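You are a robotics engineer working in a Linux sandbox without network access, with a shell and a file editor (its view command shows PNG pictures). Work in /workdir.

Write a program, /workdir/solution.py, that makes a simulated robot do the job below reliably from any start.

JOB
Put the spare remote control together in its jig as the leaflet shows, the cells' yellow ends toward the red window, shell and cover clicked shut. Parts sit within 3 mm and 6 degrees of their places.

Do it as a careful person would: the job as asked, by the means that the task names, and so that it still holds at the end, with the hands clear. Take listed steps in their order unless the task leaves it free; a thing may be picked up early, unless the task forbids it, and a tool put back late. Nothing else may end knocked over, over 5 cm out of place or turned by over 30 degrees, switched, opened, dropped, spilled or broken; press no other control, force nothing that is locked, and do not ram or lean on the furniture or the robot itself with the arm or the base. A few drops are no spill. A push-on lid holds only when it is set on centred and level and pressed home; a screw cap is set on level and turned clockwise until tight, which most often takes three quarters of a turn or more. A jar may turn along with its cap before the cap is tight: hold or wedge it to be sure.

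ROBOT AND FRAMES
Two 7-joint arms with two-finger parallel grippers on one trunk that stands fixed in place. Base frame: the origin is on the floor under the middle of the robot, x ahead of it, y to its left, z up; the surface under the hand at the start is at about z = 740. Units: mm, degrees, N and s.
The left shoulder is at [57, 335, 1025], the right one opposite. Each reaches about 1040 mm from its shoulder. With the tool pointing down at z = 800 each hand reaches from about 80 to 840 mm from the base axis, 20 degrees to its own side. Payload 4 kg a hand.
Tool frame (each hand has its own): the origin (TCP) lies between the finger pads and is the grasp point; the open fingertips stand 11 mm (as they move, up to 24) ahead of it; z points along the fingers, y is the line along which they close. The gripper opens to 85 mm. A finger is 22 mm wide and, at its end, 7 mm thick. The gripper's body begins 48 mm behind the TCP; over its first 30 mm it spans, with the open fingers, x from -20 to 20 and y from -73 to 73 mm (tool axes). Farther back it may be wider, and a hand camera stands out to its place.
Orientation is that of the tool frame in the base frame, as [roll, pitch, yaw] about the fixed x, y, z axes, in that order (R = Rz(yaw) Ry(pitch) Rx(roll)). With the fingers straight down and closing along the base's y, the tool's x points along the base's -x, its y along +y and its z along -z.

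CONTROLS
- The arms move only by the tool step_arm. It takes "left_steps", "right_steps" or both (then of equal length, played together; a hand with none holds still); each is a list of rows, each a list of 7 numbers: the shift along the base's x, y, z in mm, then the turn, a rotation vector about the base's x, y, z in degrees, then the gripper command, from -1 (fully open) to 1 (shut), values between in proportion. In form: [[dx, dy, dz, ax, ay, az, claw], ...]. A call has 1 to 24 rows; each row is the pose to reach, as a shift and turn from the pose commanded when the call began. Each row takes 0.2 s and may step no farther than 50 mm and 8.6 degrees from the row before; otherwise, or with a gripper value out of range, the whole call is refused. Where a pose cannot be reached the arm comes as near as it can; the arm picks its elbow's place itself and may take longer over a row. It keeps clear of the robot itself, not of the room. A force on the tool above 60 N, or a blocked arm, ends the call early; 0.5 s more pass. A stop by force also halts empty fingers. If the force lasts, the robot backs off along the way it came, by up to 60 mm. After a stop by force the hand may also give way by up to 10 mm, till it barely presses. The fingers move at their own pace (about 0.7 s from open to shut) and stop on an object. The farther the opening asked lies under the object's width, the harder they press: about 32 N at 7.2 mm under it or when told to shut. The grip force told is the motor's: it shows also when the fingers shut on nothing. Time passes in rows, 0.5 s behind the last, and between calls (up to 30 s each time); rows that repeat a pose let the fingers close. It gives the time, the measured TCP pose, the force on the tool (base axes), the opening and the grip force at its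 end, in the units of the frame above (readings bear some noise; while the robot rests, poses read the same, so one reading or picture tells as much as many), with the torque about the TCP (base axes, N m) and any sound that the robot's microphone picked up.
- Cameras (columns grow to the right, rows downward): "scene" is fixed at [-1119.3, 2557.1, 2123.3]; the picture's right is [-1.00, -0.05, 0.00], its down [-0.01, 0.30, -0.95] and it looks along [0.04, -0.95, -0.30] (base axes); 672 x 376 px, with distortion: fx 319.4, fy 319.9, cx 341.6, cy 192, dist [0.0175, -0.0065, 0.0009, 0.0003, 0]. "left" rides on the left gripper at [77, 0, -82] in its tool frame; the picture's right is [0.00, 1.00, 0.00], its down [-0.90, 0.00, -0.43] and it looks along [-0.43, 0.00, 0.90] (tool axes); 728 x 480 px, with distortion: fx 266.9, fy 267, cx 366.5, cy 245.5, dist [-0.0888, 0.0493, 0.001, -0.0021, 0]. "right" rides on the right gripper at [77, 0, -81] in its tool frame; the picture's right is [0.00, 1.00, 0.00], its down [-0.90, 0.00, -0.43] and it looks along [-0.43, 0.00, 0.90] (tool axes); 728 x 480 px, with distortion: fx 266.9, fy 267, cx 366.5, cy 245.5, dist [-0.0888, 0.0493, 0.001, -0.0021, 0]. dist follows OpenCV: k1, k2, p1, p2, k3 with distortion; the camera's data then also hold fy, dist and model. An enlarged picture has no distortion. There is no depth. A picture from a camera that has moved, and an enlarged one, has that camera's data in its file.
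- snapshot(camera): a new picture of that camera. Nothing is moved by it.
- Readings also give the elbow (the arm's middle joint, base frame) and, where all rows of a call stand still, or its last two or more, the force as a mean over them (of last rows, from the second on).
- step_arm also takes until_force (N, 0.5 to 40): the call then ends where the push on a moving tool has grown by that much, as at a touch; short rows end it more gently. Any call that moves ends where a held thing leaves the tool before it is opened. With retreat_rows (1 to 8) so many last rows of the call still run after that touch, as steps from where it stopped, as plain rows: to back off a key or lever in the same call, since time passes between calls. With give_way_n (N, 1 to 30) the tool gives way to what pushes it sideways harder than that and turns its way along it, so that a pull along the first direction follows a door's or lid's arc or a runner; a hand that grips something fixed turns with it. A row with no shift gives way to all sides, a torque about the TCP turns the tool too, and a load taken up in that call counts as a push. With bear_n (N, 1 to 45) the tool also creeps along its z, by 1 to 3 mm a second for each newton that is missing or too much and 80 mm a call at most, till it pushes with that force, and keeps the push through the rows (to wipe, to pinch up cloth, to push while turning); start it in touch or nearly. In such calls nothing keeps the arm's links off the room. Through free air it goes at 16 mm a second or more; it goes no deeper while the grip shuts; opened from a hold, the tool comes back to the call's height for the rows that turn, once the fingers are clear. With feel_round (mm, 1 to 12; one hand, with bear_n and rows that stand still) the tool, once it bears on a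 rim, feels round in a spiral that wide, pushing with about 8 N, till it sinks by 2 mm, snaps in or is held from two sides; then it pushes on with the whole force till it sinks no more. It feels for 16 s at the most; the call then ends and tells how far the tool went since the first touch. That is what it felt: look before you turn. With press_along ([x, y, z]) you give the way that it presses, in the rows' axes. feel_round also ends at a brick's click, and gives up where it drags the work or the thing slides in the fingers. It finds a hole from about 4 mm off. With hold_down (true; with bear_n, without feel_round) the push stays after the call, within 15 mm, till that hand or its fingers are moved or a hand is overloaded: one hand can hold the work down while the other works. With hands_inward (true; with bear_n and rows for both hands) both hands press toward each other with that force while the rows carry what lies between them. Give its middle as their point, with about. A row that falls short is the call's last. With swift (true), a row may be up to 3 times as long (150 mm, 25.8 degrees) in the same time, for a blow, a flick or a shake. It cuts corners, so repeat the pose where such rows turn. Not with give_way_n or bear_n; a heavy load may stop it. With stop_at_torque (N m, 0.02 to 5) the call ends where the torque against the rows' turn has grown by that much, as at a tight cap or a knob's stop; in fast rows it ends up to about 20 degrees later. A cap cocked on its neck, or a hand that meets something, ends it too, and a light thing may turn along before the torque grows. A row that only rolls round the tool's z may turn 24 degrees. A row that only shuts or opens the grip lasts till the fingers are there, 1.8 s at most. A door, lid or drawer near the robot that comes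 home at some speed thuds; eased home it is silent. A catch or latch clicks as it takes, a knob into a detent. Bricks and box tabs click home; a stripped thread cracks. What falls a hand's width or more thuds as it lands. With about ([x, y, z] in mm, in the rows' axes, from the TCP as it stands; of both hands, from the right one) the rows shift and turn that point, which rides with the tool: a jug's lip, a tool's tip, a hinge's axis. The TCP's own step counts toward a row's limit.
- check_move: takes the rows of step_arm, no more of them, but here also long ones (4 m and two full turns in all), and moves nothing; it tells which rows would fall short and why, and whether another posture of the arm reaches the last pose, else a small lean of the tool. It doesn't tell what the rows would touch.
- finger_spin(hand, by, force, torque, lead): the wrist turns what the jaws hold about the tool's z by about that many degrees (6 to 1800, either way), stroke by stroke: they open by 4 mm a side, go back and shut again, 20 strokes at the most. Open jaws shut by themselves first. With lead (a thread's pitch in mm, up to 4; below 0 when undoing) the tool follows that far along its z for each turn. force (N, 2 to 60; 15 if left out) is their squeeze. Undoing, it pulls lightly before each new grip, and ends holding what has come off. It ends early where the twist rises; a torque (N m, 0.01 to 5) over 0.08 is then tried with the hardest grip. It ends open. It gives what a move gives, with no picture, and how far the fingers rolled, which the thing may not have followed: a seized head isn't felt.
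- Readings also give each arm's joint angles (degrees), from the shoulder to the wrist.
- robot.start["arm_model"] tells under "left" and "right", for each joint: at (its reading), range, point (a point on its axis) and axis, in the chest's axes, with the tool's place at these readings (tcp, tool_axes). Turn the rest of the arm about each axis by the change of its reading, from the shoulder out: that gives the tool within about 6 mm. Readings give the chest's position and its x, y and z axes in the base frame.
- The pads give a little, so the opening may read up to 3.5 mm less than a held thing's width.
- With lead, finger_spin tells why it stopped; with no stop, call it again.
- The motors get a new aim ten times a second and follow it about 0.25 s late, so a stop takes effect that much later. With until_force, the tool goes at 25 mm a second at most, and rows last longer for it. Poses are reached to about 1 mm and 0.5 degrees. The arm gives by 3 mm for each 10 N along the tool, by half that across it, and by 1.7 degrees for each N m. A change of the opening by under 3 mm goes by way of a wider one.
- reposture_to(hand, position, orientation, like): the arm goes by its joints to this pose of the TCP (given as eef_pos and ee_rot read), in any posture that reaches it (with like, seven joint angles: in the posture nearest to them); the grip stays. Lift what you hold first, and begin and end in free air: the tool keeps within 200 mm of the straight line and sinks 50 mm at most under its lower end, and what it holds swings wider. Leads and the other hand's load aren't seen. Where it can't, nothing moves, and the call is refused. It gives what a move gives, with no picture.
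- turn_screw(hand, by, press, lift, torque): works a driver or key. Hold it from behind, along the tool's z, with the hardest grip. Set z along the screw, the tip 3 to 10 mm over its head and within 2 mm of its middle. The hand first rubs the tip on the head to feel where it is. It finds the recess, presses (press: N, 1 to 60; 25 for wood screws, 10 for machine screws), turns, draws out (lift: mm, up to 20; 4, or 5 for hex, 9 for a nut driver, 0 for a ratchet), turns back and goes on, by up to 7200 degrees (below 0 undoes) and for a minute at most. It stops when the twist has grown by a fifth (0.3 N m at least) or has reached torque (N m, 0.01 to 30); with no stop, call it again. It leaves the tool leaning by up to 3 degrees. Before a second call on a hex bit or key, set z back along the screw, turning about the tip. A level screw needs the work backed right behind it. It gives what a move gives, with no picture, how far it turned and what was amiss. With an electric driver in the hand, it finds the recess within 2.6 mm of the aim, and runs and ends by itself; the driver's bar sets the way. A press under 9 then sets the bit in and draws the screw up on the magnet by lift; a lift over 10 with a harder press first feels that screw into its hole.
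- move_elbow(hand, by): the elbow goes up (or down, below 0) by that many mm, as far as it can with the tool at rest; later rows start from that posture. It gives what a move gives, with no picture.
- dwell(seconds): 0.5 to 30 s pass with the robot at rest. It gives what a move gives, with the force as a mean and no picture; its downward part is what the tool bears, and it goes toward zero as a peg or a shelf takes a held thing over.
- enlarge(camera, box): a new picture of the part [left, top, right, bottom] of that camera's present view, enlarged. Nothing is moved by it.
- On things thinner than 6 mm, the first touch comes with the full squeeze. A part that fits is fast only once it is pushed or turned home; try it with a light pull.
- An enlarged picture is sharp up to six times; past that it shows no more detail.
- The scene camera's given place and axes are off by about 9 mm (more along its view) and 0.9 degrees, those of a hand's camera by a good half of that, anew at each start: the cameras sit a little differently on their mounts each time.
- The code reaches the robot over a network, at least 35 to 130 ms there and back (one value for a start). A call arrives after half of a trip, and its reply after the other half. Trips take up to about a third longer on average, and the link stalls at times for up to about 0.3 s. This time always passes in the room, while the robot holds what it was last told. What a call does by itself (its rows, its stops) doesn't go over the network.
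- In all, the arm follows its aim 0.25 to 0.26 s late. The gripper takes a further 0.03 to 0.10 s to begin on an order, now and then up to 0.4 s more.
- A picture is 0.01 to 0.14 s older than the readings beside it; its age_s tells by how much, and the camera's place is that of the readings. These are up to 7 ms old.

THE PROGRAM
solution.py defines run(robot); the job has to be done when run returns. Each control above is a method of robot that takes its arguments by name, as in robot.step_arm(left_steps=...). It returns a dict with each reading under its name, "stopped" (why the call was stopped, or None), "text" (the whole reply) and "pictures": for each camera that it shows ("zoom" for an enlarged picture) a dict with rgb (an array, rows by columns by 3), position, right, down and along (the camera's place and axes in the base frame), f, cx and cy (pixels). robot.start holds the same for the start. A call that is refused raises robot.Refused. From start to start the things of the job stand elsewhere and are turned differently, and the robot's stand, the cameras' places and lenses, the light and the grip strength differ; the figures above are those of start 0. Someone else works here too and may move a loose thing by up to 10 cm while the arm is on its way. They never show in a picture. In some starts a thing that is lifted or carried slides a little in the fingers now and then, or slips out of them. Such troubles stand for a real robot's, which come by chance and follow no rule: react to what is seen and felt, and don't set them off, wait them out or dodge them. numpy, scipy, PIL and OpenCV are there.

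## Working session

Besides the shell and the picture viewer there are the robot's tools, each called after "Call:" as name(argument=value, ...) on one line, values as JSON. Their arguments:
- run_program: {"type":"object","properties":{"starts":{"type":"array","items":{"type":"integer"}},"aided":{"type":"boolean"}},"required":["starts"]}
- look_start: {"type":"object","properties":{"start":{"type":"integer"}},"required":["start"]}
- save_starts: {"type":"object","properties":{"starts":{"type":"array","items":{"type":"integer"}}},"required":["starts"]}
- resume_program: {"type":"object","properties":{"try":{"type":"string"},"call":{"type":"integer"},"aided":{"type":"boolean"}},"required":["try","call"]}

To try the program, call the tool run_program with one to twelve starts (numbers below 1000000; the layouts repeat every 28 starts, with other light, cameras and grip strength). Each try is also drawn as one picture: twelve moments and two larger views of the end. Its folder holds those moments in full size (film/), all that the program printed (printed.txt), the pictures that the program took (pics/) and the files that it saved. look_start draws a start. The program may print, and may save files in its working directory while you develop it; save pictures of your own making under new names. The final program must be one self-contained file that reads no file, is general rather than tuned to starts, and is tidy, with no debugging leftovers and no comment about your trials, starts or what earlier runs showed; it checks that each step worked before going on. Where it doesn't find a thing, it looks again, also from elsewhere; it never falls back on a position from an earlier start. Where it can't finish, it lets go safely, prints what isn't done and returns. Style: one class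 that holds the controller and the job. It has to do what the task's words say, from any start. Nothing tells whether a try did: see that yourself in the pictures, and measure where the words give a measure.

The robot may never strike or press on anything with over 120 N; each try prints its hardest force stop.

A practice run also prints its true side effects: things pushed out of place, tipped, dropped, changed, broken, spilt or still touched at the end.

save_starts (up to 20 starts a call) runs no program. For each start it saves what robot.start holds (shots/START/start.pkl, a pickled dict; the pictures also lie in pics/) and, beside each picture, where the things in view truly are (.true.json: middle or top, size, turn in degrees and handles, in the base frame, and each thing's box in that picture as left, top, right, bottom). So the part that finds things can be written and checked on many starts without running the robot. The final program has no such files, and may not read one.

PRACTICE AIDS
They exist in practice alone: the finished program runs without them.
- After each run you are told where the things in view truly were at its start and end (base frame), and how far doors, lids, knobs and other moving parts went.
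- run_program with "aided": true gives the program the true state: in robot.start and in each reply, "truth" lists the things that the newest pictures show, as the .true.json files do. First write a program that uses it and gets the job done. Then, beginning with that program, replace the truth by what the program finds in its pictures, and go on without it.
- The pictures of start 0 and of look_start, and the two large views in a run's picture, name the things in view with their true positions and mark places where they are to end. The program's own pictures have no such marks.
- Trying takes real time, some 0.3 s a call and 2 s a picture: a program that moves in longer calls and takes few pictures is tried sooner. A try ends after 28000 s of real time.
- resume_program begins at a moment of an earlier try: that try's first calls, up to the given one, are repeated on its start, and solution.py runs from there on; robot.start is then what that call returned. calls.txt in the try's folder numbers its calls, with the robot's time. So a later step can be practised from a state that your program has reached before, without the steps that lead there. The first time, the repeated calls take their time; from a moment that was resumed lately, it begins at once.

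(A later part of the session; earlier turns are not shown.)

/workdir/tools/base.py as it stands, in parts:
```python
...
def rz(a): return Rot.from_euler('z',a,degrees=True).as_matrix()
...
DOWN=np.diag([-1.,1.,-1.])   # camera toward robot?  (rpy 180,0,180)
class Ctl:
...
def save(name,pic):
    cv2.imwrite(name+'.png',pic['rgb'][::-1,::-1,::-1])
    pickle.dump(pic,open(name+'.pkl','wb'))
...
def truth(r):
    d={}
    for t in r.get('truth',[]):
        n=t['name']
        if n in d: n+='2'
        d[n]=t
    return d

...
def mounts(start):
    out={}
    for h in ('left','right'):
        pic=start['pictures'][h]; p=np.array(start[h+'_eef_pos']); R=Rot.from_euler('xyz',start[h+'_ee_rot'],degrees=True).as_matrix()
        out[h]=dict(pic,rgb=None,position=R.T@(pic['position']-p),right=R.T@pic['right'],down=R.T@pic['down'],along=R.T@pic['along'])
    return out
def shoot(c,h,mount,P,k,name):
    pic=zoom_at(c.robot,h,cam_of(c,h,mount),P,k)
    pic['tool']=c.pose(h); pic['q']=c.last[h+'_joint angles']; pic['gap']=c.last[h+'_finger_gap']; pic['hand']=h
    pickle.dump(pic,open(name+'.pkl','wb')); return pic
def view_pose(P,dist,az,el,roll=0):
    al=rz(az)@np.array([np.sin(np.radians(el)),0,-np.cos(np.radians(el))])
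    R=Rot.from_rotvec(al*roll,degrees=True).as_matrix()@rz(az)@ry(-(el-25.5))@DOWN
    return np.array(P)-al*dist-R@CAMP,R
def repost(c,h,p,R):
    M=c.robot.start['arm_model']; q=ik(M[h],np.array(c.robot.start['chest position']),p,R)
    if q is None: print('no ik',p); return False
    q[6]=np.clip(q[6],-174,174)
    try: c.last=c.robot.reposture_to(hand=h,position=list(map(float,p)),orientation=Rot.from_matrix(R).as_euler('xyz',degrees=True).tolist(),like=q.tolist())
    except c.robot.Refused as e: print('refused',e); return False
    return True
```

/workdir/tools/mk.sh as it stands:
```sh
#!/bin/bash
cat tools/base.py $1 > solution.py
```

Call:
run_program(starts=[1,6], aided=true)

```text
start 1: the program ran to its end; ended at 35 s after 42 calls; force stops 0; side effects: none; picture: runs/007_start1/film.png
truly, at the start (base frame, mm): front shell middle [540.0, 330.0, 757.0], turned -90.0 degrees; rubber keypad middle [620.0, 314.0, 757.0], turned -90.0 degrees; green circuit board middle [760.0, 391.0, 751.0], turned -60.0 degrees; red window middle [545.0, -265.0, 755.0], turned -90.0 degrees; spring contact middle [503.0, -132.0, 752.0], turned -109.0 degrees; back shell middle [741.0, -305.0, 755.0], turned 65.0 degrees; battery cell middle [437.0, -21.0, 747.0], turned 104.0 degrees; battery cell middle [714.0, -51.0, 747.0], turned 17.0 degrees; battery cover middle [569.0, -119.0, 749.0], turned 83.0 degrees; remote jig middle [580.0, 50.0, 755.0], turned -90.0 degrees; battery mat middle [620.0, -230.0, 753.0], turned -90.0 degrees; keypad mat middle [620.0, 330.0, 746.0], turned -90.0 degrees
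truly, at the end (base frame, mm): front shell middle [540.0, 330.0, 757.0], turned -90.0 degrees; rubber keypad middle [620.0, 314.0, 757.0], turned -90.0 degrees; green circuit board middle [760.0, 391.0, 751.0], turned -60.0 degrees; red window middle [545.0, -265.0, 755.0], turned -90.0 degrees; spring contact middle [503.0, -132.0, 752.0], turned -109.0 degrees; back shell middle [741.0, -305.0, 755.0], turned 65.0 degrees; battery cell middle [437.0, -21.0, 747.0], turned 104.0 degrees; battery cell middle [714.0, -51.0, 747.0], turned 17.0 degrees; battery cover middle [569.0, -119.0, 749.0], turned 83.0 degrees; keypad mat middle [620.0, 330.0, 746.0], turned -90.0 degrees; remote jig middle [580.0, 50.0, 755.0], turned -90.0 degrees; battery mat middle [620.0, -230.0, 753.0], turned -90.0 degrees; remote leaflet middle [869.0, 35.0, 873.0], turned -91.0 degrees
wall 9472.576471328735
0 True 2.8 move 3.1 pic 1.7
1 True 6.2 move 3.6 pic 1.9
2 True 11.0 move 5.1 pic 1.2
3 True 15.8 move 5.1 pic 1.9
4 True 18.0 move 2.3 pic 1.3
5 True 21.0 move 3.5 pic 1.9
6 True 23.8 move 3.3 pic 1.2
[0.3 0.  0. ] [ 0.   -0.49  0.23] [619.3 389.1 923.6] 24.6 move 0.8 pic 1.1
[0.6 0.  0. ] [ 1.1  -0.29  0.13] [620.5 389.2 923.4] 25.4 move 0.8 pic 1.1
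[0.9 0.  0. ] [ 0.9  -0.29  0.03] [620.3 389.1 923.4] 26.2 move 0.7 pic 1.6
[1.2 0.  0. ] [ 1.   -0.29  0.13] [620.3 389.1 923.5] 27.1 move 0.8 pic 0.9
[1.5 0.  0. ] [ 2.2  -0.19  0.13] [621.3 389.2 923.5] 27.9 move 0.9 pic 1.1
[1.2 0.  0. ] [ 2.   -0.19  0.13] [621.2 389.2 923.5] 28.7 move 0.6 pic 1.1
[0.9 0.  0. ] [ 1.1  -0.29  0.23] [620.1 389.2 923.5] 29.5 move 0.6 pic 1.0
[0.6 0.  0. ] [ 1.2  -0.29  0.13] [620.1 389.2 923.4] 30.4 move 0.9 pic 1.0
[0.3 0.  0. ] [ 1.2  -0.29  0.13] [620.1 389.2 923.4] 31.2 move 0.7 pic 1.0
[-0.  0.  0.] [-0.1  -0.59  0.13] [619.2 388.9 923.4] 32.0 move 0.8 pic 1.3
[-0.   0.4 -0.3] [0.   0.71 0.33] [619.  390.2 923.5] 32.8 move 0.6 pic 0.8
[-0.   0.8 -0.6] [-0.2   0.31 -0.77] [619.1 390.1 922.5] 33.7 move 0.5 pic 0.9
[-0.   1.2 -0.9] [-0.2   1.41 -0.67] [619.  391.2 922.4] 34.5 move 0.7 pic 0.8
[-0.   1.6 -1.2] [-0.2   1.31 -0.57] [619.1 391.  922.6] 35.3 move 0.6 pic 0.9
wall 9534.319110393524 61.742640018463135

start 6: the program ran to its end; ended at 35 s after 42 calls; force stops 0; side effects: none; picture: runs/007_start6/film.png
truly, at the start (base frame, mm): front shell middle [590.0, 280.0, 757.0], turned -90.0 degrees; rubber keypad middle [670.0, 264.0, 757.0], turned -90.0 degrees; green circuit board middle [817.0, 326.0, 754.0], turned 27.0 degrees; red window middle [595.0, -315.0, 755.0], turned -90.0 degrees; spring contact middle [489.0, -202.0, 747.0], turned 111.0 degrees; back shell middle [714.0, -209.0, 759.0], turned -143.0 degrees; battery cell middle [517.0, -149.0, 747.0], turned 121.0 degrees; battery cell middle [581.0, -516.0, 747.0], turned 53.0 degrees; battery cover middle [507.0, -398.0, 744.0], turned 97.0 degrees; remote jig middle [630.0, 0.0, 755.0], turned -90.0 degrees; keypad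 mat middle [670.0, 280.0, 746.0], turned -90.0 degrees; battery mat middle [670.0, -280.0, 753.0], turned -90.0 degrees
truly, at the end (base frame, mm): front shell middle [590.0, 280.0, 757.0], turned -90.0 degrees; rubber keypad middle [670.0, 264.0, 757.0], turned -90.0 degrees; green circuit board middle [817.0, 326.0, 754.0], turned 27.0 degrees; red window middle [595.0, -315.0, 755.0], turned -90.0 degrees; spring contact middle [489.0, -202.0, 747.0], turned 111.0 degrees; back shell middle [714.0, -209.0, 759.0], turned -143.0 degrees; battery cell middle [517.0, -149.0, 747.0], turned 121.0 degrees; battery cell middle [581.0, -516.0, 747.0], turned 53.0 degrees; battery cover middle [507.0, -398.0, 744.0], turned 97.0 degrees; keypad mat middle [670.0, 280.0, 746.0], turned -90.0 degrees; remote jig middle [630.0, 0.0, 755.0], turned -90.0 degrees; remote leaflet middle [925.0, 0.0, 873.0], turned -90.0 degrees; battery mat middle [670.0, -280.0, 753.0], turned -90.0 degrees
wall 9472.574961185455
0 True 2.3 move 2.3 pic 1.9
1 True 5.6 move 3.3 pic 1.8
2 True 10.5 move 5.5 pic 1.2
3 True 15.2 move 5.5 pic 1.9
4 True 17.6 move 3.0 pic 1.3
5 True 21.1 move 3.7 pic 1.9
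6 True 23.7 move 2.7 pic 1.2
[0.3 0.  0. ] [-0.1  -0.09 -0.07] [669.7 340.5 923.2] 24.5 move 0.9 pic 1.2
[0.6 0.  0. ] [ 0.9  -0.09  0.03] [670.9 340.6 923.4] 25.3 move 0.7 pic 1.1
[0.9 0.  0. ] [ 0.8  -0.09 -0.07] [670.8 340.6 923.4] 26.1 move 0.9 pic 1.1
[1.2 0.  0. ] [ 0.9  -0.09  0.03] [670.8 340.6 923.4] 26.9 move 1.1 pic 1.1
[1.5 0.  0. ] [ 0.9  -0.09  0.03] [670.8 340.6 923.4] 27.8 move 0.8 pic 1.0
[1.2 0.  0. ] [ 0.9  -0.09  0.03] [670.8 340.6 923.4] 28.6 move 0.9 pic 1.1
[0.9 0.  0. ] [ 0.9  -0.09  0.03] [670.8 340.6 923.4] 29.4 move 0.8 pic 1.0
[0.6 0.  0. ] [-0.1  -0.09 -0.07] [669.6 340.5 923.1] 30.2 move 0.9 pic 1.0
[0.3 0.  0. ] [ 0.   -0.09  0.13] [669.7 340.5 923.2] 31.0 move 0.8 pic 1.0
[-0.  0.  0.] [ 0.   -0.09 -0.07] [669.7 340.5 923.1] 31.8 move 0.7 pic 1.2
[-0.   0.4 -0.3] [ 0.   -0.09  0.03] [669.7 340.5 923.1] 32.6 move 0.7 pic 0.9
[-0.   0.8 -0.6] [-0.2   0.21 -1.17] [669.9 340.5 922.1] 33.4 move 0.7 pic 0.9
[-0.   1.2 -0.9] [-0.3   0.91 -1.27] [669.7 341.7 922.1] 34.2 move 0.5 pic 0.9
[-0.   1.6 -1.2] [-0.2   0.81 -1.17] [669.7 341.6 922.3] 35.0 move 0.5 pic 0.9
wall 9535.024887800217 62.44992756843567
```

```bash
cd /workdir; python3 -c "import time;print(time.time()%10000)"; ls runs
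```

```text
9544.204336881638
003_start0
004_start0
005_start0
006_start1
007_start1
007_start6
```

```bash
cd /workdir && cat > tools/cal1.py <<'E'
import sys; sys.path.insert(0,'tools')
from base import *
from scipy.optimize import least_squares
np.set_printoptions(precision=2,suppress=True,linewidth=200)
for run,K in (('runs/007_start1',[620,314,760.3]),('runs/007_start6',[670,264,760.3])):
    pics=[pickle.load(open(f'{run}/kp{i}.pkl','rb')) for i in range(7)]+[pickle.load(open(f'{run}/sm{i}.pkl','rb')) for i in range(14)]
    obs=[]
    for p in pics:
        g=cv2.GaussianBlur(p['rgb'].min(2),(0,0),1).astype(np.float32)
        t,_=cv2.threshold(g.astype(np.uint8),0,255,cv2.THRESH_OTSU)
        m=(g>t*1.1).astype(np.uint8)
        n,lab,st,ce=cv2.connectedComponentsWithStats(m); k=lab[240-30:240+30,364-30:364+30].ravel(); k=np.bincount(k[k>0]).argmax()
        m=(lab==k).astype(np.uint8); cs,hi=cv2.findContours(m,cv2.RETR_CCOMP,cv2.CHAIN_APPROX_NONE)
        pts=[]
        for cc,h_ in zip(cs,hi[0]):
            if h_[3]>=0 and cv2.contourArea(cc)>40:
                x,y,w,h=cv2.boundingRect(cc); x-=4;y-=4;w+=8;h+=8
                r=g[y:y+h,x:x+w]; lo,hi_=r.min(),np.percentile(r,80); wgt=np.clip(((hi_-r)/(hi_-lo)-0.3)/0.4,0,1)
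                yy,xx=np.mgrid[y:y+h,x:x+w]; pts.append([(wgt*xx).sum()/wgt.sum(),(wgt*yy).sum()/wgt.sum()])
        pts=np.array(pts)
        d=((pts[:,:1]-p['cx'])*p['right']+(pts[:,1:]-p['cy'])*p['down'])/p['f']+p['along']
        W=p['position']+d*((K[2]-p['position'][2])/d[:,2:])
        obs.append((pts,W))
    print([len(o[0]) for o in obs])
    ref=obs[6][1]; ref=ref-ref.mean(0)+np.array(K)
    data=[]
    for p,(pts,W) in zip(pics,obs):
        if len(pts)!=17: continue
        W=W-W.mean(0)+ref.mean(0); idx=np.linalg.norm(ref[:,None]-W[None],axis=2).argmin(1); data.append((p,pts[idx]))
    for mode in ('cam','eef','eefpos'):
      for ph in (0,0.5):
        def res(x):
            out=[]; X=x[6:].reshape(-1,3)
            for p,uv in data:
                C=np.stack([p['right'],p['down'],p['along']],1); o=p['position']
                if mode!='cam':
                    p0=data[0][0]; C0=np.stack([p0['right'],p0['down'],p0['along']],1)
                    Cm=p0['tool'][1].T@C0; om=p0['tool'][1].T@(p0['position']-p0['tool'][0])
                    if mode=='eef': C=p['tool'][1]@Cm
                    o=p['tool'][0]+C@Cm.T@om
                o=o+C@x[:3]; C=C@Rot.from_rotvec(x[3:6],degrees=True).as_matrix()
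                Y=(X-o)@C; out.append((Y[:,:2]/Y[:,2:]*p['f']+[p['cx']-ph,p['cy']-ph]-uv)*Y[:,2:]/p['f'])
            return np.array(out)
        s=least_squares(lambda x:res(x).ravel(),np.r_[np.zeros(6),ref.ravel()])
        r=res(s.x); X=s.x[6:].reshape(-1,3)
        print(mode,ph,'delta',s.x[:6],'rms',r.std().round(3),'mean pos',X.mean(0))
        if ph==0: print(r.mean(1).T)
    X=X-[K[0],K[1],0]; print(X[np.lexsort((X[:,0].round(-1),-X[:,1].round(-1)))].T)
E
python3 tools/cal1.py
```

```text
Traceback (most recent call last):
  File "/workdir/tools/cal1.py", line 12, in <module>
    n,lab,st,ce=cv2.connectedComponentsWithStats(m); k=lab[240-30:240+30,364-30:364+30].ravel(); k=np.bincount(k[k>0]).argmax()
                                                                                                   ~~~~~~~~~~~~~~~~~~~~~~~~~~^^
ValueError: attempt to get argmax of an empty sequence
```

```bash
cd /workdir && cat > tools/pm.py <<'E'
# montage of pickled pictures
import sys,pickle,cv2,numpy as np
def montage(ims,cols,sc,out):
    ims=[cv2.resize(np.ascontiguousarray(i),None,fx=sc,fy=sc,interpolation=cv2.INTER_AREA if sc<1 else cv2.INTER_CUBIC) for i in ims]
    w=max(i.shape[1] for i in ims); h=max(i.shape[0] for i in ims)
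    W=np.zeros((h*((len(ims)+cols-1)//cols),w*cols,3),np.uint8)
    for k,i in enumerate(ims): W[h*(k//cols):h*(k//cols)+i.shape[0],w*(k%cols):w*(k%cols)+i.shape[1]]=i
    cv2.imwrite(out,W[:,:,::-1])
if __name__=='__main__':
    montage([pickle.load(open(f,'rb'))['rgb'][::-1,::-1] for f in sys.argv[4:]],int(sys.argv[2]),float(sys.argv[3]),sys.argv[1])
E
python3 tools/pm.py tmp/a.png 4 0.4 runs/007_start1/kp?.pkl runs/007_start6/kp0.pkl
```

```text
(no output)
```

View /workdir/tmp/a.png

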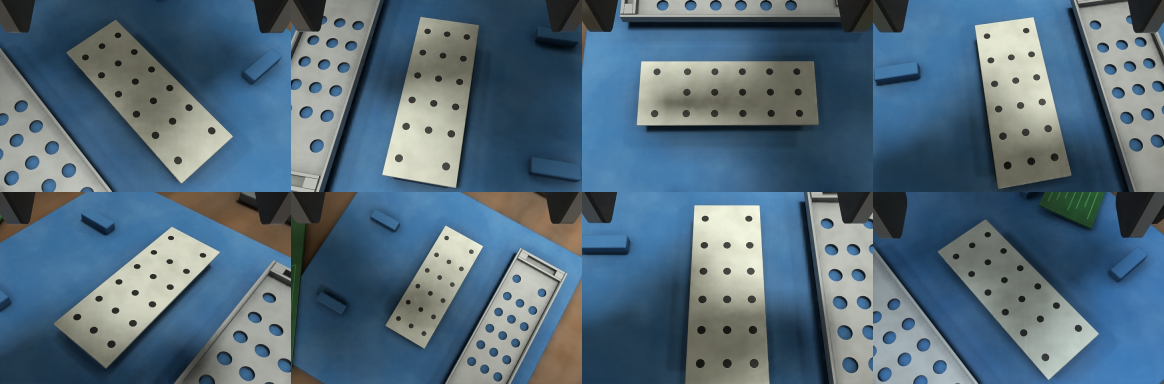

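```bash
cd /workdir && python3 - <<'E'
s=open('tools/cal1.py').read()
a=s.index("        g=cv2.Gauss"); b=s.index("        pts=np.array(pts)")
s=s[:a]+'''        g=cv2.GaussianBlur(p['rgb'].min(2).astype(np.float32),(0,0),1)
        cl=cv2.morphologyEx(g,cv2.MORPH_CLOSE,np.ones((33,33)))
        r=1-g/cl; f=p['rgb'].astype(float)
        n,lab,st,ce=cv2.connectedComponentsWithStats((r>0.4).astype(np.uint8))
        pts=[]
        for k in range(1,n):
            x,y,w,h,a=st[k]
            if not(40<a<600 and a>0.6*w*h and min(x,y)>5 and x+w<720 and y+h<472): continue
            col=f[lab==k].mean(0)
            if col[2]>1.25*col[0]: continue
            x-=3;y-=3;w+=6;h+=6
            rr=r[y:y+h,x:x+w]; wgt=np.clip((rr/np.percentile(rr,90)-0.3)/0.4,0,1)
            yy,xx=np.mgrid[y:y+h,x:x+w]; pts.append([(wgt*xx).sum()/wgt.sum(),(wgt*yy).sum()/wgt.sum()])
'''+s[b:]
s=s.replace("obs.append((pts,W))","k=(abs(W[:,0]-K[0])<24)&(abs(W[:,1]-K[1])<60); obs.append((pts[k],W[k]))").replace("ref=obs[6][1]","ref=[o[1] for o in obs if len(o[1])==17][0]")
open('tools/cal1.py','w').write(s)
E
python3 tools/cal1.py
```

```text
[17, 17, 17, 17, 17, 17, 17, 17, 17, 17, 17, 17, 17, 17, 17, 17, 17, 17, 17, 17, 17]
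cam 0 delta [ 0.46 -0.62 -2.02  0.44 -0.47  0.29] rms 0.087 mean pos [619.51 316.73 761.34]
[[-0.14  0.09 -0.06  0.27 -0.06 -0.01 -0.01 -0.03 -0.09 -0.05 -0.01  0.02  0.04  0.09  0.13  0.11 -0.1   0.09 -0.03 -0.08 -0.16]
 [ 0.02 -0.05  0.18  0.03  0.08 -0.04 -0.06 -0.09  0.04 -0.05 -0.05 -0.09 -0.06  0.06  0.05  0.03 -0.08  0.05  0.04  0.04 -0.04]]
cam 0.5 delta [ 0.46 -0.61 -2.01  0.48 -0.5   0.3 ] rms 0.086 mean pos [619.51 316.74 761.34]
eef 0 delta [-0.   -0.65 -0.25  0.34 -0.41 -0.26] rms 0.105 mean pos [620.05 317.23 760.49]
[[ 0.   -0.11  0.23 -0.06  0.16 -0.05  0.09  0.09  0.08  0.11  0.08 -0.08  0.02 -0.09 -0.16 -0.18  0.03 -0.08  0.04 -0.1  -0.02]
 [ 0.03  0.03  0.01 -0.14  0.02  0.01  0.01 -0.04  0.05  0.08  0.09  0.05  0.09  0.1   0.1   0.07 -0.04  0.09 -0.19 -0.24 -0.18]]
eef 0.5 delta [-0.   -0.65 -0.24  0.37 -0.45 -0.25] rms 0.105 mean pos [620.05 317.23 760.49]
eefpos 0 delta [ 0.08 -0.51 -0.02  0.37 -0.47 -0.43] rms 0.114 mean pos [620.07 317.15 760.35]
[[ 0.04 -0.15  0.18 -0.13  0.24 -0.04  0.09  0.09  0.1   0.15  0.1  -0.09  0.03 -0.11 -0.16 -0.19  0.01 -0.08  0.04 -0.08 -0.04]
 [-0.09  0.07 -0.01 -0.16  0.03  0.02 -0.01 -0.06  0.07  0.11  0.11  0.07  0.1   0.11  0.1   0.08 -0.03  0.09 -0.17 -0.24 -0.18]]
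eefpos 0.5 delta [ 0.08 -0.5  -0.01  0.41 -0.5  -0.42] rms 0.114 mean pos [620.07 317.15 760.35]
[[-14.13  -0.19  13.73 -14.01  -0.08  13.84 -13.9    0.04  13.97 -13.79   0.15  14.08 -13.68   0.25  14.19 -13.55  14.33]
 [ 45.43  45.53  45.63  27.52  27.62  27.72   9.62   9.71   9.82  -8.31  -8.2   -8.1  -26.22 -26.12 -26.02 -46.14 -45.94]
 [760.32 760.33 760.34 760.34 760.35 760.35 760.38 760.34 760.35 760.36 760.35 760.34 760.37 760.35 760.34 760.37 760.33]]
[17, 17, 17, 17, 17, 17, 17, 17, 17, 17, 17, 17, 17, 17, 17, 17, 17, 17, 17, 17, 17]
cam 0 delta [-2.13  3.59 -9.99  0.11 -0.12 -0.24] rms 0.102 mean pos [670.4  268.25 761.86]
[[ 0.04 -0.13  0.08 -0.07 -0.4   0.08  0.08  0.06 -0.04 -0.04 -0.04 -0.04 -0.04 -0.04 -0.04  0.15  0.12  0.13 -0.1   0.13  0.13]
 [-0.09  0.16  0.09  0.09 -0.   -0.05  0.02 -0.03 -0.02 -0.07 -0.04 -0.06 -0.04 -0.04 -0.12  0.   -0.    0.02 -0.01  0.1   0.06]]
cam 0.5 delta [-2.13  3.6  -9.98  0.15 -0.15 -0.23] rms 0.102 mean pos [670.4  268.25 761.86]
eef 0 delta [-3.06  2.54 -8.45  0.1   0.03 -0.51] rms 0.097 mean pos [670.08 267.39 761.2 ]
[[ 0.13 -0.1  -0.02 -0.01 -0.23  0.04  0.07 -0.    0.1   0.1   0.03  0.01  0.01  0.02 -0.25 -0.04 -0.1  -0.08  0.04  0.19  0.12]
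 [-0.1   0.13 -0.06 -0.01 -0.05  0.01 -0.02  0.01  0.02  0.01 -0.01 -0.02 -0.01 -0.   -0.12 -0.04 -0.   -0.02  0.31 -0.   -0.02]]
eef 0.5 delta [-3.05  2.54 -8.43  0.14 -0.   -0.5 ] rms 0.098 mean pos [670.08 267.39 761.2 ]
eefpos 0 delta [-2.74  2.24 -8.34  0.   -0.05 -0.48] rms 0.1 mean pos [670.15 267.41 761.14]
[[ 0.05 -0.05 -0.03 -0.03 -0.25  0.05  0.02 -0.01  0.1   0.1   0.02  0.    0.    0.01 -0.23 -0.03 -0.08 -0.06  0.09  0.21  0.13]
 [-0.14  0.17 -0.02 -0.01 -0.02  0.    0.09  0.   -0.01 -0.01 -0.03 -0.04 -0.03 -0.03 -0.12 -0.04 -0.01 -0.02  0.31 -0.01 -0.02]]
eefpos 0.5 delta [-2.74  2.24 -8.33  0.04 -0.08 -0.47] rms 0.1 mean pos [670.15 267.41 761.14]
[[-14.37  -0.34  13.68 -14.16  -0.14  13.88 -13.96   0.08  14.1  -13.74   0.29  14.31 -13.54   0.48  14.51 -13.3   14.74]
 [ 45.89  46.06  46.23  27.85  28.03  28.2    9.84  10.01  10.18  -8.19  -8.02  -7.84 -26.22 -26.04 -25.88 -46.24 -45.9 ]
 [761.11 761.1  761.09 761.14 761.13 761.12 761.16 761.14 761.13 761.19 761.15 761.14 761.2  761.17 761.13 761.21 761.12]]
```

```bash
cd /workdir && cat >> tools/cal1.py <<'E'
    def res2(x):
        out=[]
        for p in pics:
            C=np.stack([p['right'],p['down'],p['along']],1); t,R=p['tool']
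            B=Rot.from_rotvec(x[9:12],degrees=True).as_matrix(); M=Rot.from_rotvec(x[6:9],degrees=True).as_matrix()@Cm
            out.append(np.r_[t+B@R@x[:3]+x[3:6]-p['position'],Rot.from_matrix(B@R@M@C.T).as_rotvec(degrees=True)])
        return np.array(out)
    p0=pics[0]; Cm=p0['tool'][1].T@np.stack([p0['right'],p0['down'],p0['along']],1)
    s=least_squares(lambda x:res2(x).ravel(),np.r_[77,0,-82,np.zeros(9)]); print('REL',s.x,res2(s.x).std(0))
    for mode in ('cam','eef'):
        def res(x):
            out=[]; X=x[9:].reshape(-1,3); B=Rot.from_rotvec(x[6:9],degrees=True).as_matrix()
            for p,uv in data:
                C=np.stack([p['right'],p['down'],p['along']],1); o=p['position']
                if mode=='eef': C=B@p['tool'][1]@Cm; o=p['tool'][0]+B@p['tool'][1]@[77,0,-82]
                else: C=B@C
                o=o+C@x[:3]; C=C@Rot.from_rotvec(x[3:6],degrees=True).as_matrix()
                Y=(X-o)@C; out.append((Y[:,:2]/Y[:,2:]*p['f']+[p['cx'],p['cy']]-uv)*Y[:,2:]/p['f'])
            return np.array(out)
        s=least_squares(lambda x:res(x).ravel(),np.r_[np.zeros(9),ref.ravel()]); X=s.x[9:].reshape(-1,3)
        u=np.linalg.svd(X-X.mean(0))[2]
        print('BIAS',mode,s.x[:9],res(s.x).std().round(3),X.mean(0),'yaw',np.degrees(np.arctan(u[0,0]/u[0,1])).round(2),'n',np.degrees(u[2]/u[2,2])[:2])
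E
python3 tools/cal1.py | grep -E "REL|BIAS"
```

```text
REL [ 76.82  -0.41 -81.35  -0.64  -0.34   0.72  -0.09   0.01  -0.25   0.02   0.02  -0.27] [0.2  0.14 0.16 0.03 0.03 0.02]
BIAS cam [ 0.36 -1.1  -1.93  0.32 -0.47  0.3   0.11  0.02  0.08] 0.086 [619.45 317.15 761.16] yaw 0.21 n [-0.05 -0.12]
BIAS eef [-1.58 -0.73 -0.62  0.46  0.14 -1.22 -0.37  0.48  0.01] 0.101 [619.14 316.6  760.66] yaw -1.36 n [0.57 0.39]
REL [ 76.89   0.02 -81.76   0.19   0.74   0.35   0.01   0.09  -0.12  -0.04  -0.01  -0.06] [0.13 0.12 0.11 0.03 0.02 0.03]
BIAS cam [-1.9   3.47 -9.32  0.08  0.05 -0.52 -0.14  0.23 -0.61] 0.069 [669.69 267.71 761.58] yaw -0.13 n [0.36 0.25]
BIAS eef [-1.77  2.45 -8.18 -0.09 -0.18 -0.09  0.27 -0.14 -0.28] 0.09 [670.39 267.84 761.04] yaw 0.08 n [-0.1  -0.22]
```

```bash
cd /workdir && cat > tmp/e1.py <<'E'
def run(robot):
    c=Ctl(robot); mt=mounts(robot.start); T=truth(robot.start)
    def views(h,name,P,vs):
        for i,(d,az,el,k,*tg) in enumerate(vs):
            p,R=view_pose(P,d,az,el,0)
            if repost(c,h,p,R):
                shoot(c,h,mt,P,k,f'{name}{i}')
                for j,o in enumerate(tg): shoot(c,h,mt,np.array(P)+o,6,f'{name}{i}_{j}')
    repost(c,'right',[350,-500,1000],rz(90)@DOWN)
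    K=np.array(T['rubber keypad']['centre'])+[0,0,3]
    views('left','kp',K,[(200,50,25,3),(200,180,10,3),(200,-100,25,3),(200,-50,45,3),(300,-60,10,3),(190,20,65,3,[-20,30,0])])
    F=np.array(T['front shell']['centre'])
    views('left','fs',F,[(190,20,10,2.2,[0,75,0],[0,-75,0]),(190,-70,45,2.4,[0,75,0],[0,-75,0]),(190,70,45,2.4,[0,75,0],[0,-75,0])])
    B=np.array(T['green circuit board']['centre'])
    views('left','pcb',B,[(190,30,30,2.2,[0,0,5]),(190,-30,50,2.2,[0,0,5]),(190,60,50,2.2,[0,0,5])])
    J=np.array(T['remote jig']['centre'])
    views('left','jl',J,[(220,0,25,2,[-30,90,10],[-30,-90,10]),(220,180,5,2),(220,-90,25,2),(220,-45,50,2,[-30,90,10],[30,-90,10]),(220,90,10,2),(300,-20,20,2.5)])
    repost(c,'left',[350,500,1000],rz(90)@DOWN)
    views('right','jr',J,[(220,0,25,2),(220,180,5,2),(220,90,25,2),(220,45,50,2),(220,-90,10,2),(300,20,20,2.5)])
    B=np.array(T['back shell']['centre']); ax=rz(T['back shell']['yaw'])[:,0]
    views('right','bs',B,[(190,-25,30,2.2,-60*ax),(190,60,40,2.2,-60*ax),(190,-60,45,2.2,-60*ax,60*ax),(190,20,55,2.2,-60*ax)])
    views('right','win',T['red window']['centre'],[(170,30,10,6),(170,-50,45,6),(170,70,50,6)])
    views('right','sp',T['spring contact']['centre'],[(170,-20,5,6),(170,40,50,6),(170,-80,55,6),(170,100,55,6)])
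    views('right','cv',T['battery cover']['centre'],[(170,30,10,4),(190,-7,70,4),(190,83,65,4)])
    views('right','ce',T['battery cell']['centre'],[(170,15,10,5),(170,60,50,5)])
E
tools/mk.sh tmp/e1.py
```

```text
(no output)
```

Call:
run_program(starts=[1], aided=true)

```text
start 1: the program ran to its end; ended at 338 s after 101 calls; force stops 0; side effects: none; picture: runs/008_start1/film.png
truly, at the start (base frame, mm): front shell middle [540.0, 330.0, 757.0], turned -90.0 degrees; rubber keypad middle [620.0, 314.0, 757.0], turned -90.0 degrees; green circuit board middle [760.0, 391.0, 751.0], turned -60.0 degrees; red window middle [545.0, -265.0, 755.0], turned -90.0 degrees; spring contact middle [503.0, -132.0, 752.0], turned -109.0 degrees; back shell middle [741.0, -305.0, 755.0], turned 65.0 degrees; battery cell middle [437.0, -21.0, 747.0], turned 104.0 degrees; battery cell middle [714.0, -51.0, 747.0], turned 17.0 degrees; battery cover middle [569.0, -119.0, 749.0], turned 83.0 degrees; remote jig middle [580.0, 50.0, 755.0], turned -90.0 degrees; battery mat middle [620.0, -230.0, 753.0], turned -90.0 degrees; keypad mat middle [620.0, 330.0, 746.0], turned -90.0 degrees
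truly, at the end (base frame, mm): front shell middle [540.0, 330.0, 757.0], turned -90.0 degrees; rubber keypad middle [620.0, 314.0, 757.0], turned -90.0 degrees; green circuit board middle [760.0, 391.0, 751.0], turned -60.0 degrees; red window middle [545.0, -265.0, 755.0], turned -90.0 degrees; spring contact middle [503.0, -132.0, 752.0], turned -109.0 degrees; back shell middle [741.0, -305.0, 755.0], turned 65.0 degrees; battery cell middle [437.0, -21.0, 747.0], turned 104.0 degrees; battery cell middle [714.0, -51.0, 747.0], turned 17.0 degrees; battery cover middle [569.0, -119.0, 749.0], turned 83.0 degrees; remote jig middle [580.0, 50.0, 755.0], turned -90.0 degrees; battery mat middle [620.0, -230.0, 753.0], turned -90.0 degrees; keypad mat middle [620.0, 330.0, 746.0], turned -90.0 degrees; remote leaflet middle [869.0, 35.0, 873.0], turned -91.0 degrees
```

```bash
cd /workdir && ls runs/008_start1/*.pkl | xargs -n1 basename | tr '\n' ' '; cat > tools/geo.py <<'E'
import sys; sys.path.insert(0,'tools')
from base import *
from pm import montage
from scipy.optimize import least_squares
np.set_printoptions(precision=2,suppress=True,linewidth=200)
def H(R=np.eye(3),t=(0,0,0)):
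    T=np.eye(4); T[:3,:3]=R; T[:3,3]=t; return T
def twist(x): return H(Rot.from_rotvec(x[3:],degrees=True).as_matrix(),x[:3])
s_,c_=np.sin(np.radians(25.5)),np.cos(np.radians(25.5))
M0=H(np.array([[0,1,0],[-c_,0,-s_],[-s_,0,c_]]).T,[77,0,-81.5])
def load(f): return pickle.load(open(f,'rb'))
def camT(p,delta): return H(p['tool'][1],p['tool'][0])@M0@twist(delta)
def proj(p,C,X):
    Y=(np.atleast_2d(X)-C[:3,3])@C[:3,:3]; return Y[:,:2]/Y[:,2:]*p['f']+[p['cx'],p['cy']]
def rect(p,C,T,xr,yr,z,s,gamma=0.6,grid=10,axes=(0,1,2)):
    xs=np.arange(xr[0],xr[1],1/s); ys=np.arange(yr[1],yr[0],-1/s)
    X,Y=np.meshgrid(xs,ys); P=np.zeros((X.size,3)); P[:,axes[0]]=X.ravel(); P[:,axes[1]]=Y.ravel(); P[:,axes[2]]=z
    uv=proj(p,C,P@T[:3,:3].T+T[:3,3]).astype(np.float32).reshape(*X.shape,2)
    im=cv2.remap(p['rgb'],uv,None,cv2.INTER_CUBIC)
    im=(255*np.clip(im/np.percentile(im,99),0,1)**gamma).astype(np.uint8)
    for x in range(int(np.ceil(xr[0])),int(xr[1])+1):
        u=int(round((x-xr[0])*s))
        if x%grid==0: cv2.putText(im,str(x),(u-8,22),0,0.4,(255,255,0)); im[::4,min(u,im.shape[1]-1)]=(255,255,0)
        if s>=6: im[:8 if x%5==0 else 4,min(u,im.shape[1]-1)]=(255,0,0)
    for y in range(int(np.ceil(yr[0])),int(yr[1])+1):
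        v=min(int(round((yr[1]-y)*s)),im.shape[0]-1)
        if y%grid==0: cv2.putText(im,str(y),(10,v+4),0,0.4,(255,255,0)); im[v,::4]=(255,255,0)
        if s>=6: im[v,:8 if y%5==0 else 4]=(255,0,0)
    return im
E
cat > tools/cal2.py <<'E'
from geo import *
D='runs/008_start1/'
K=np.array([620,314,760.3])
dots=np.array([[x,y,0] for x in(-42.5,-24.5,-6.5,11.5,29.5,49.5) for y in(-14,0,14) if not(x>45 and y==0)])
ref=dots@rz(-90).T+K+[0,3.5,0]
data=[]
for i in range(5):
    p=load(D+f'kp{i}.pkl')
    g=cv2.GaussianBlur(p['rgb'].min(2).astype(np.float32),(0,0),1)
    cl=cv2.morphologyEx(g,cv2.MORPH_CLOSE,np.ones((33,33)))
    r=1-g/cl; f=p['rgb'].astype(float)
    n,lab,st,ce=cv2.connectedComponentsWithStats((r>0.4).astype(np.uint8)); pts=[]
    for k in range(1,n):
        x,y,w,h,a=st[k]
        if not(30<a<600 and a>0.6*w*h and min(x,y)>5 and x+w<720 and y+h<472): continue
        x-=3;y-=3;w+=6;h+=6
        rr=r[y:y+h,x:x+w]; wgt=np.clip((rr/np.percentile(rr,90)-0.3)/0.4,0,1)
        yy,xx=np.mgrid[y:y+h,x:x+w]; pts.append([(wgt*xx).sum()/wgt.sum(),(wgt*yy).sum()/wgt.sum()])
    pts=np.array(pts); uv=proj(p,camT(p,np.zeros(6)),ref); d=np.linalg.norm(uv[:,None]-pts[None],axis=2); print(d.min(1).max())
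    data.append((p,pts[d.argmin(1)]))
def res(x):
    X=np.c_[x[7:].reshape(-1,2),np.full(17,x[6])]
    return np.concatenate([(proj(p,camT(p,x[:6]),X)-uv).ravel() for p,uv in data])
s=least_squares(res,np.r_[np.zeros(6),760,ref[:,:2].ravel()]); print(s.x[:7].tolist(),res(s.x).std()); print((s.x[7:].reshape(-1,2)-K[:2]).T)
dl=s.x[:6]; np.save('tmp/dl.npy',dl)
T=H(rz(-90),[580,50,740])
ims=[rect(p,camT(p,dl),T,(-125,125),(-55,55),z,6) for p,z in((load(D+'jl1.pkl'),10),(load(D+'jl1.pkl'),30))]
montage(ims,1,1,'tmp/a.png')
E
PYTHONPATH=tools python3 tools/cal2.py
```

```text
bs0.pkl bs0_0.pkl bs1.pkl bs1_0.pkl bs2.pkl bs2_0.pkl bs2_1.pkl bs3.pkl bs3_0.pkl ce0.pkl ce1.pkl cv0.pkl cv1.pkl cv2.pkl fs0.pkl fs0_0.pkl fs0_1.pkl fs1.pkl fs1_0.pkl fs1_1.pkl fs2.pkl fs2_0.pkl fs2_1.pkl jl0.pkl jl0_0.pkl jl0_1.pkl jl1.pkl jl2.pkl jl3.pkl jl3_0.pkl jl3_1.pkl jl4.pkl jl5.pkl jr0.pkl jr1.pkl jr2.pkl jr3.pkl jr4.pkl jr5.pkl kp0.pkl kp1.pkl kp2.pkl kp3.pkl kp4.pkl kp5.pkl kp5_0.pkl pcb0.pkl pcb0_0.pkl pcb1.pkl pcb1_0.pkl pcb2.pkl pcb2_0.pkl sp0.pkl sp1.pkl sp2.pkl sp3.pkl win0.pkl win1.pkl win2.pkl Traceback (most recent call last):
  File "/workdir/tools/cal2.py", line 1, in <module>
    from geo import *
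  File "/workdir/tools/geo.py", line 2, in <module>
    from base import *
  File "/workdir/tools/base.py", line 1, in <module>
    import numpy as np, cv2, pickle, json, time
ModuleNotFoundError: No module named 'cv2'
```

View /workdir/tmp/a.png

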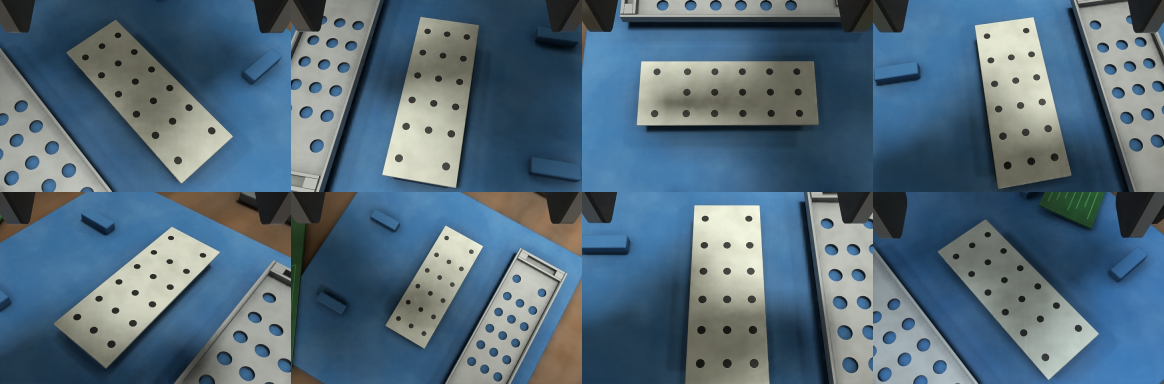

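```bash
cd /workdir && python3 tools/cal2.py
```

```text
11.753423831573395
10.455855465065685
13.829460285635783
10.777137071128305
10.660291604540113
[0.8061160669894465, -0.5841194936561104, -2.441974150210576, 0.4683035799854965, -0.5632746281486524, 0.020362130509142037, 760.1492555521104] 0.3926057650538813
[[-13.91   0.16  14.21 -13.92   0.14  14.19 -13.93   0.13  14.19 -13.93   0.11  14.17 -13.96   0.09  14.16 -13.96  14.15]
 [ 46.02  46.    46.01  27.96  27.94  27.95   9.91   9.9    9.9   -8.14  -8.16  -8.16 -26.19 -26.21 -26.22 -46.26 -46.29]]
```

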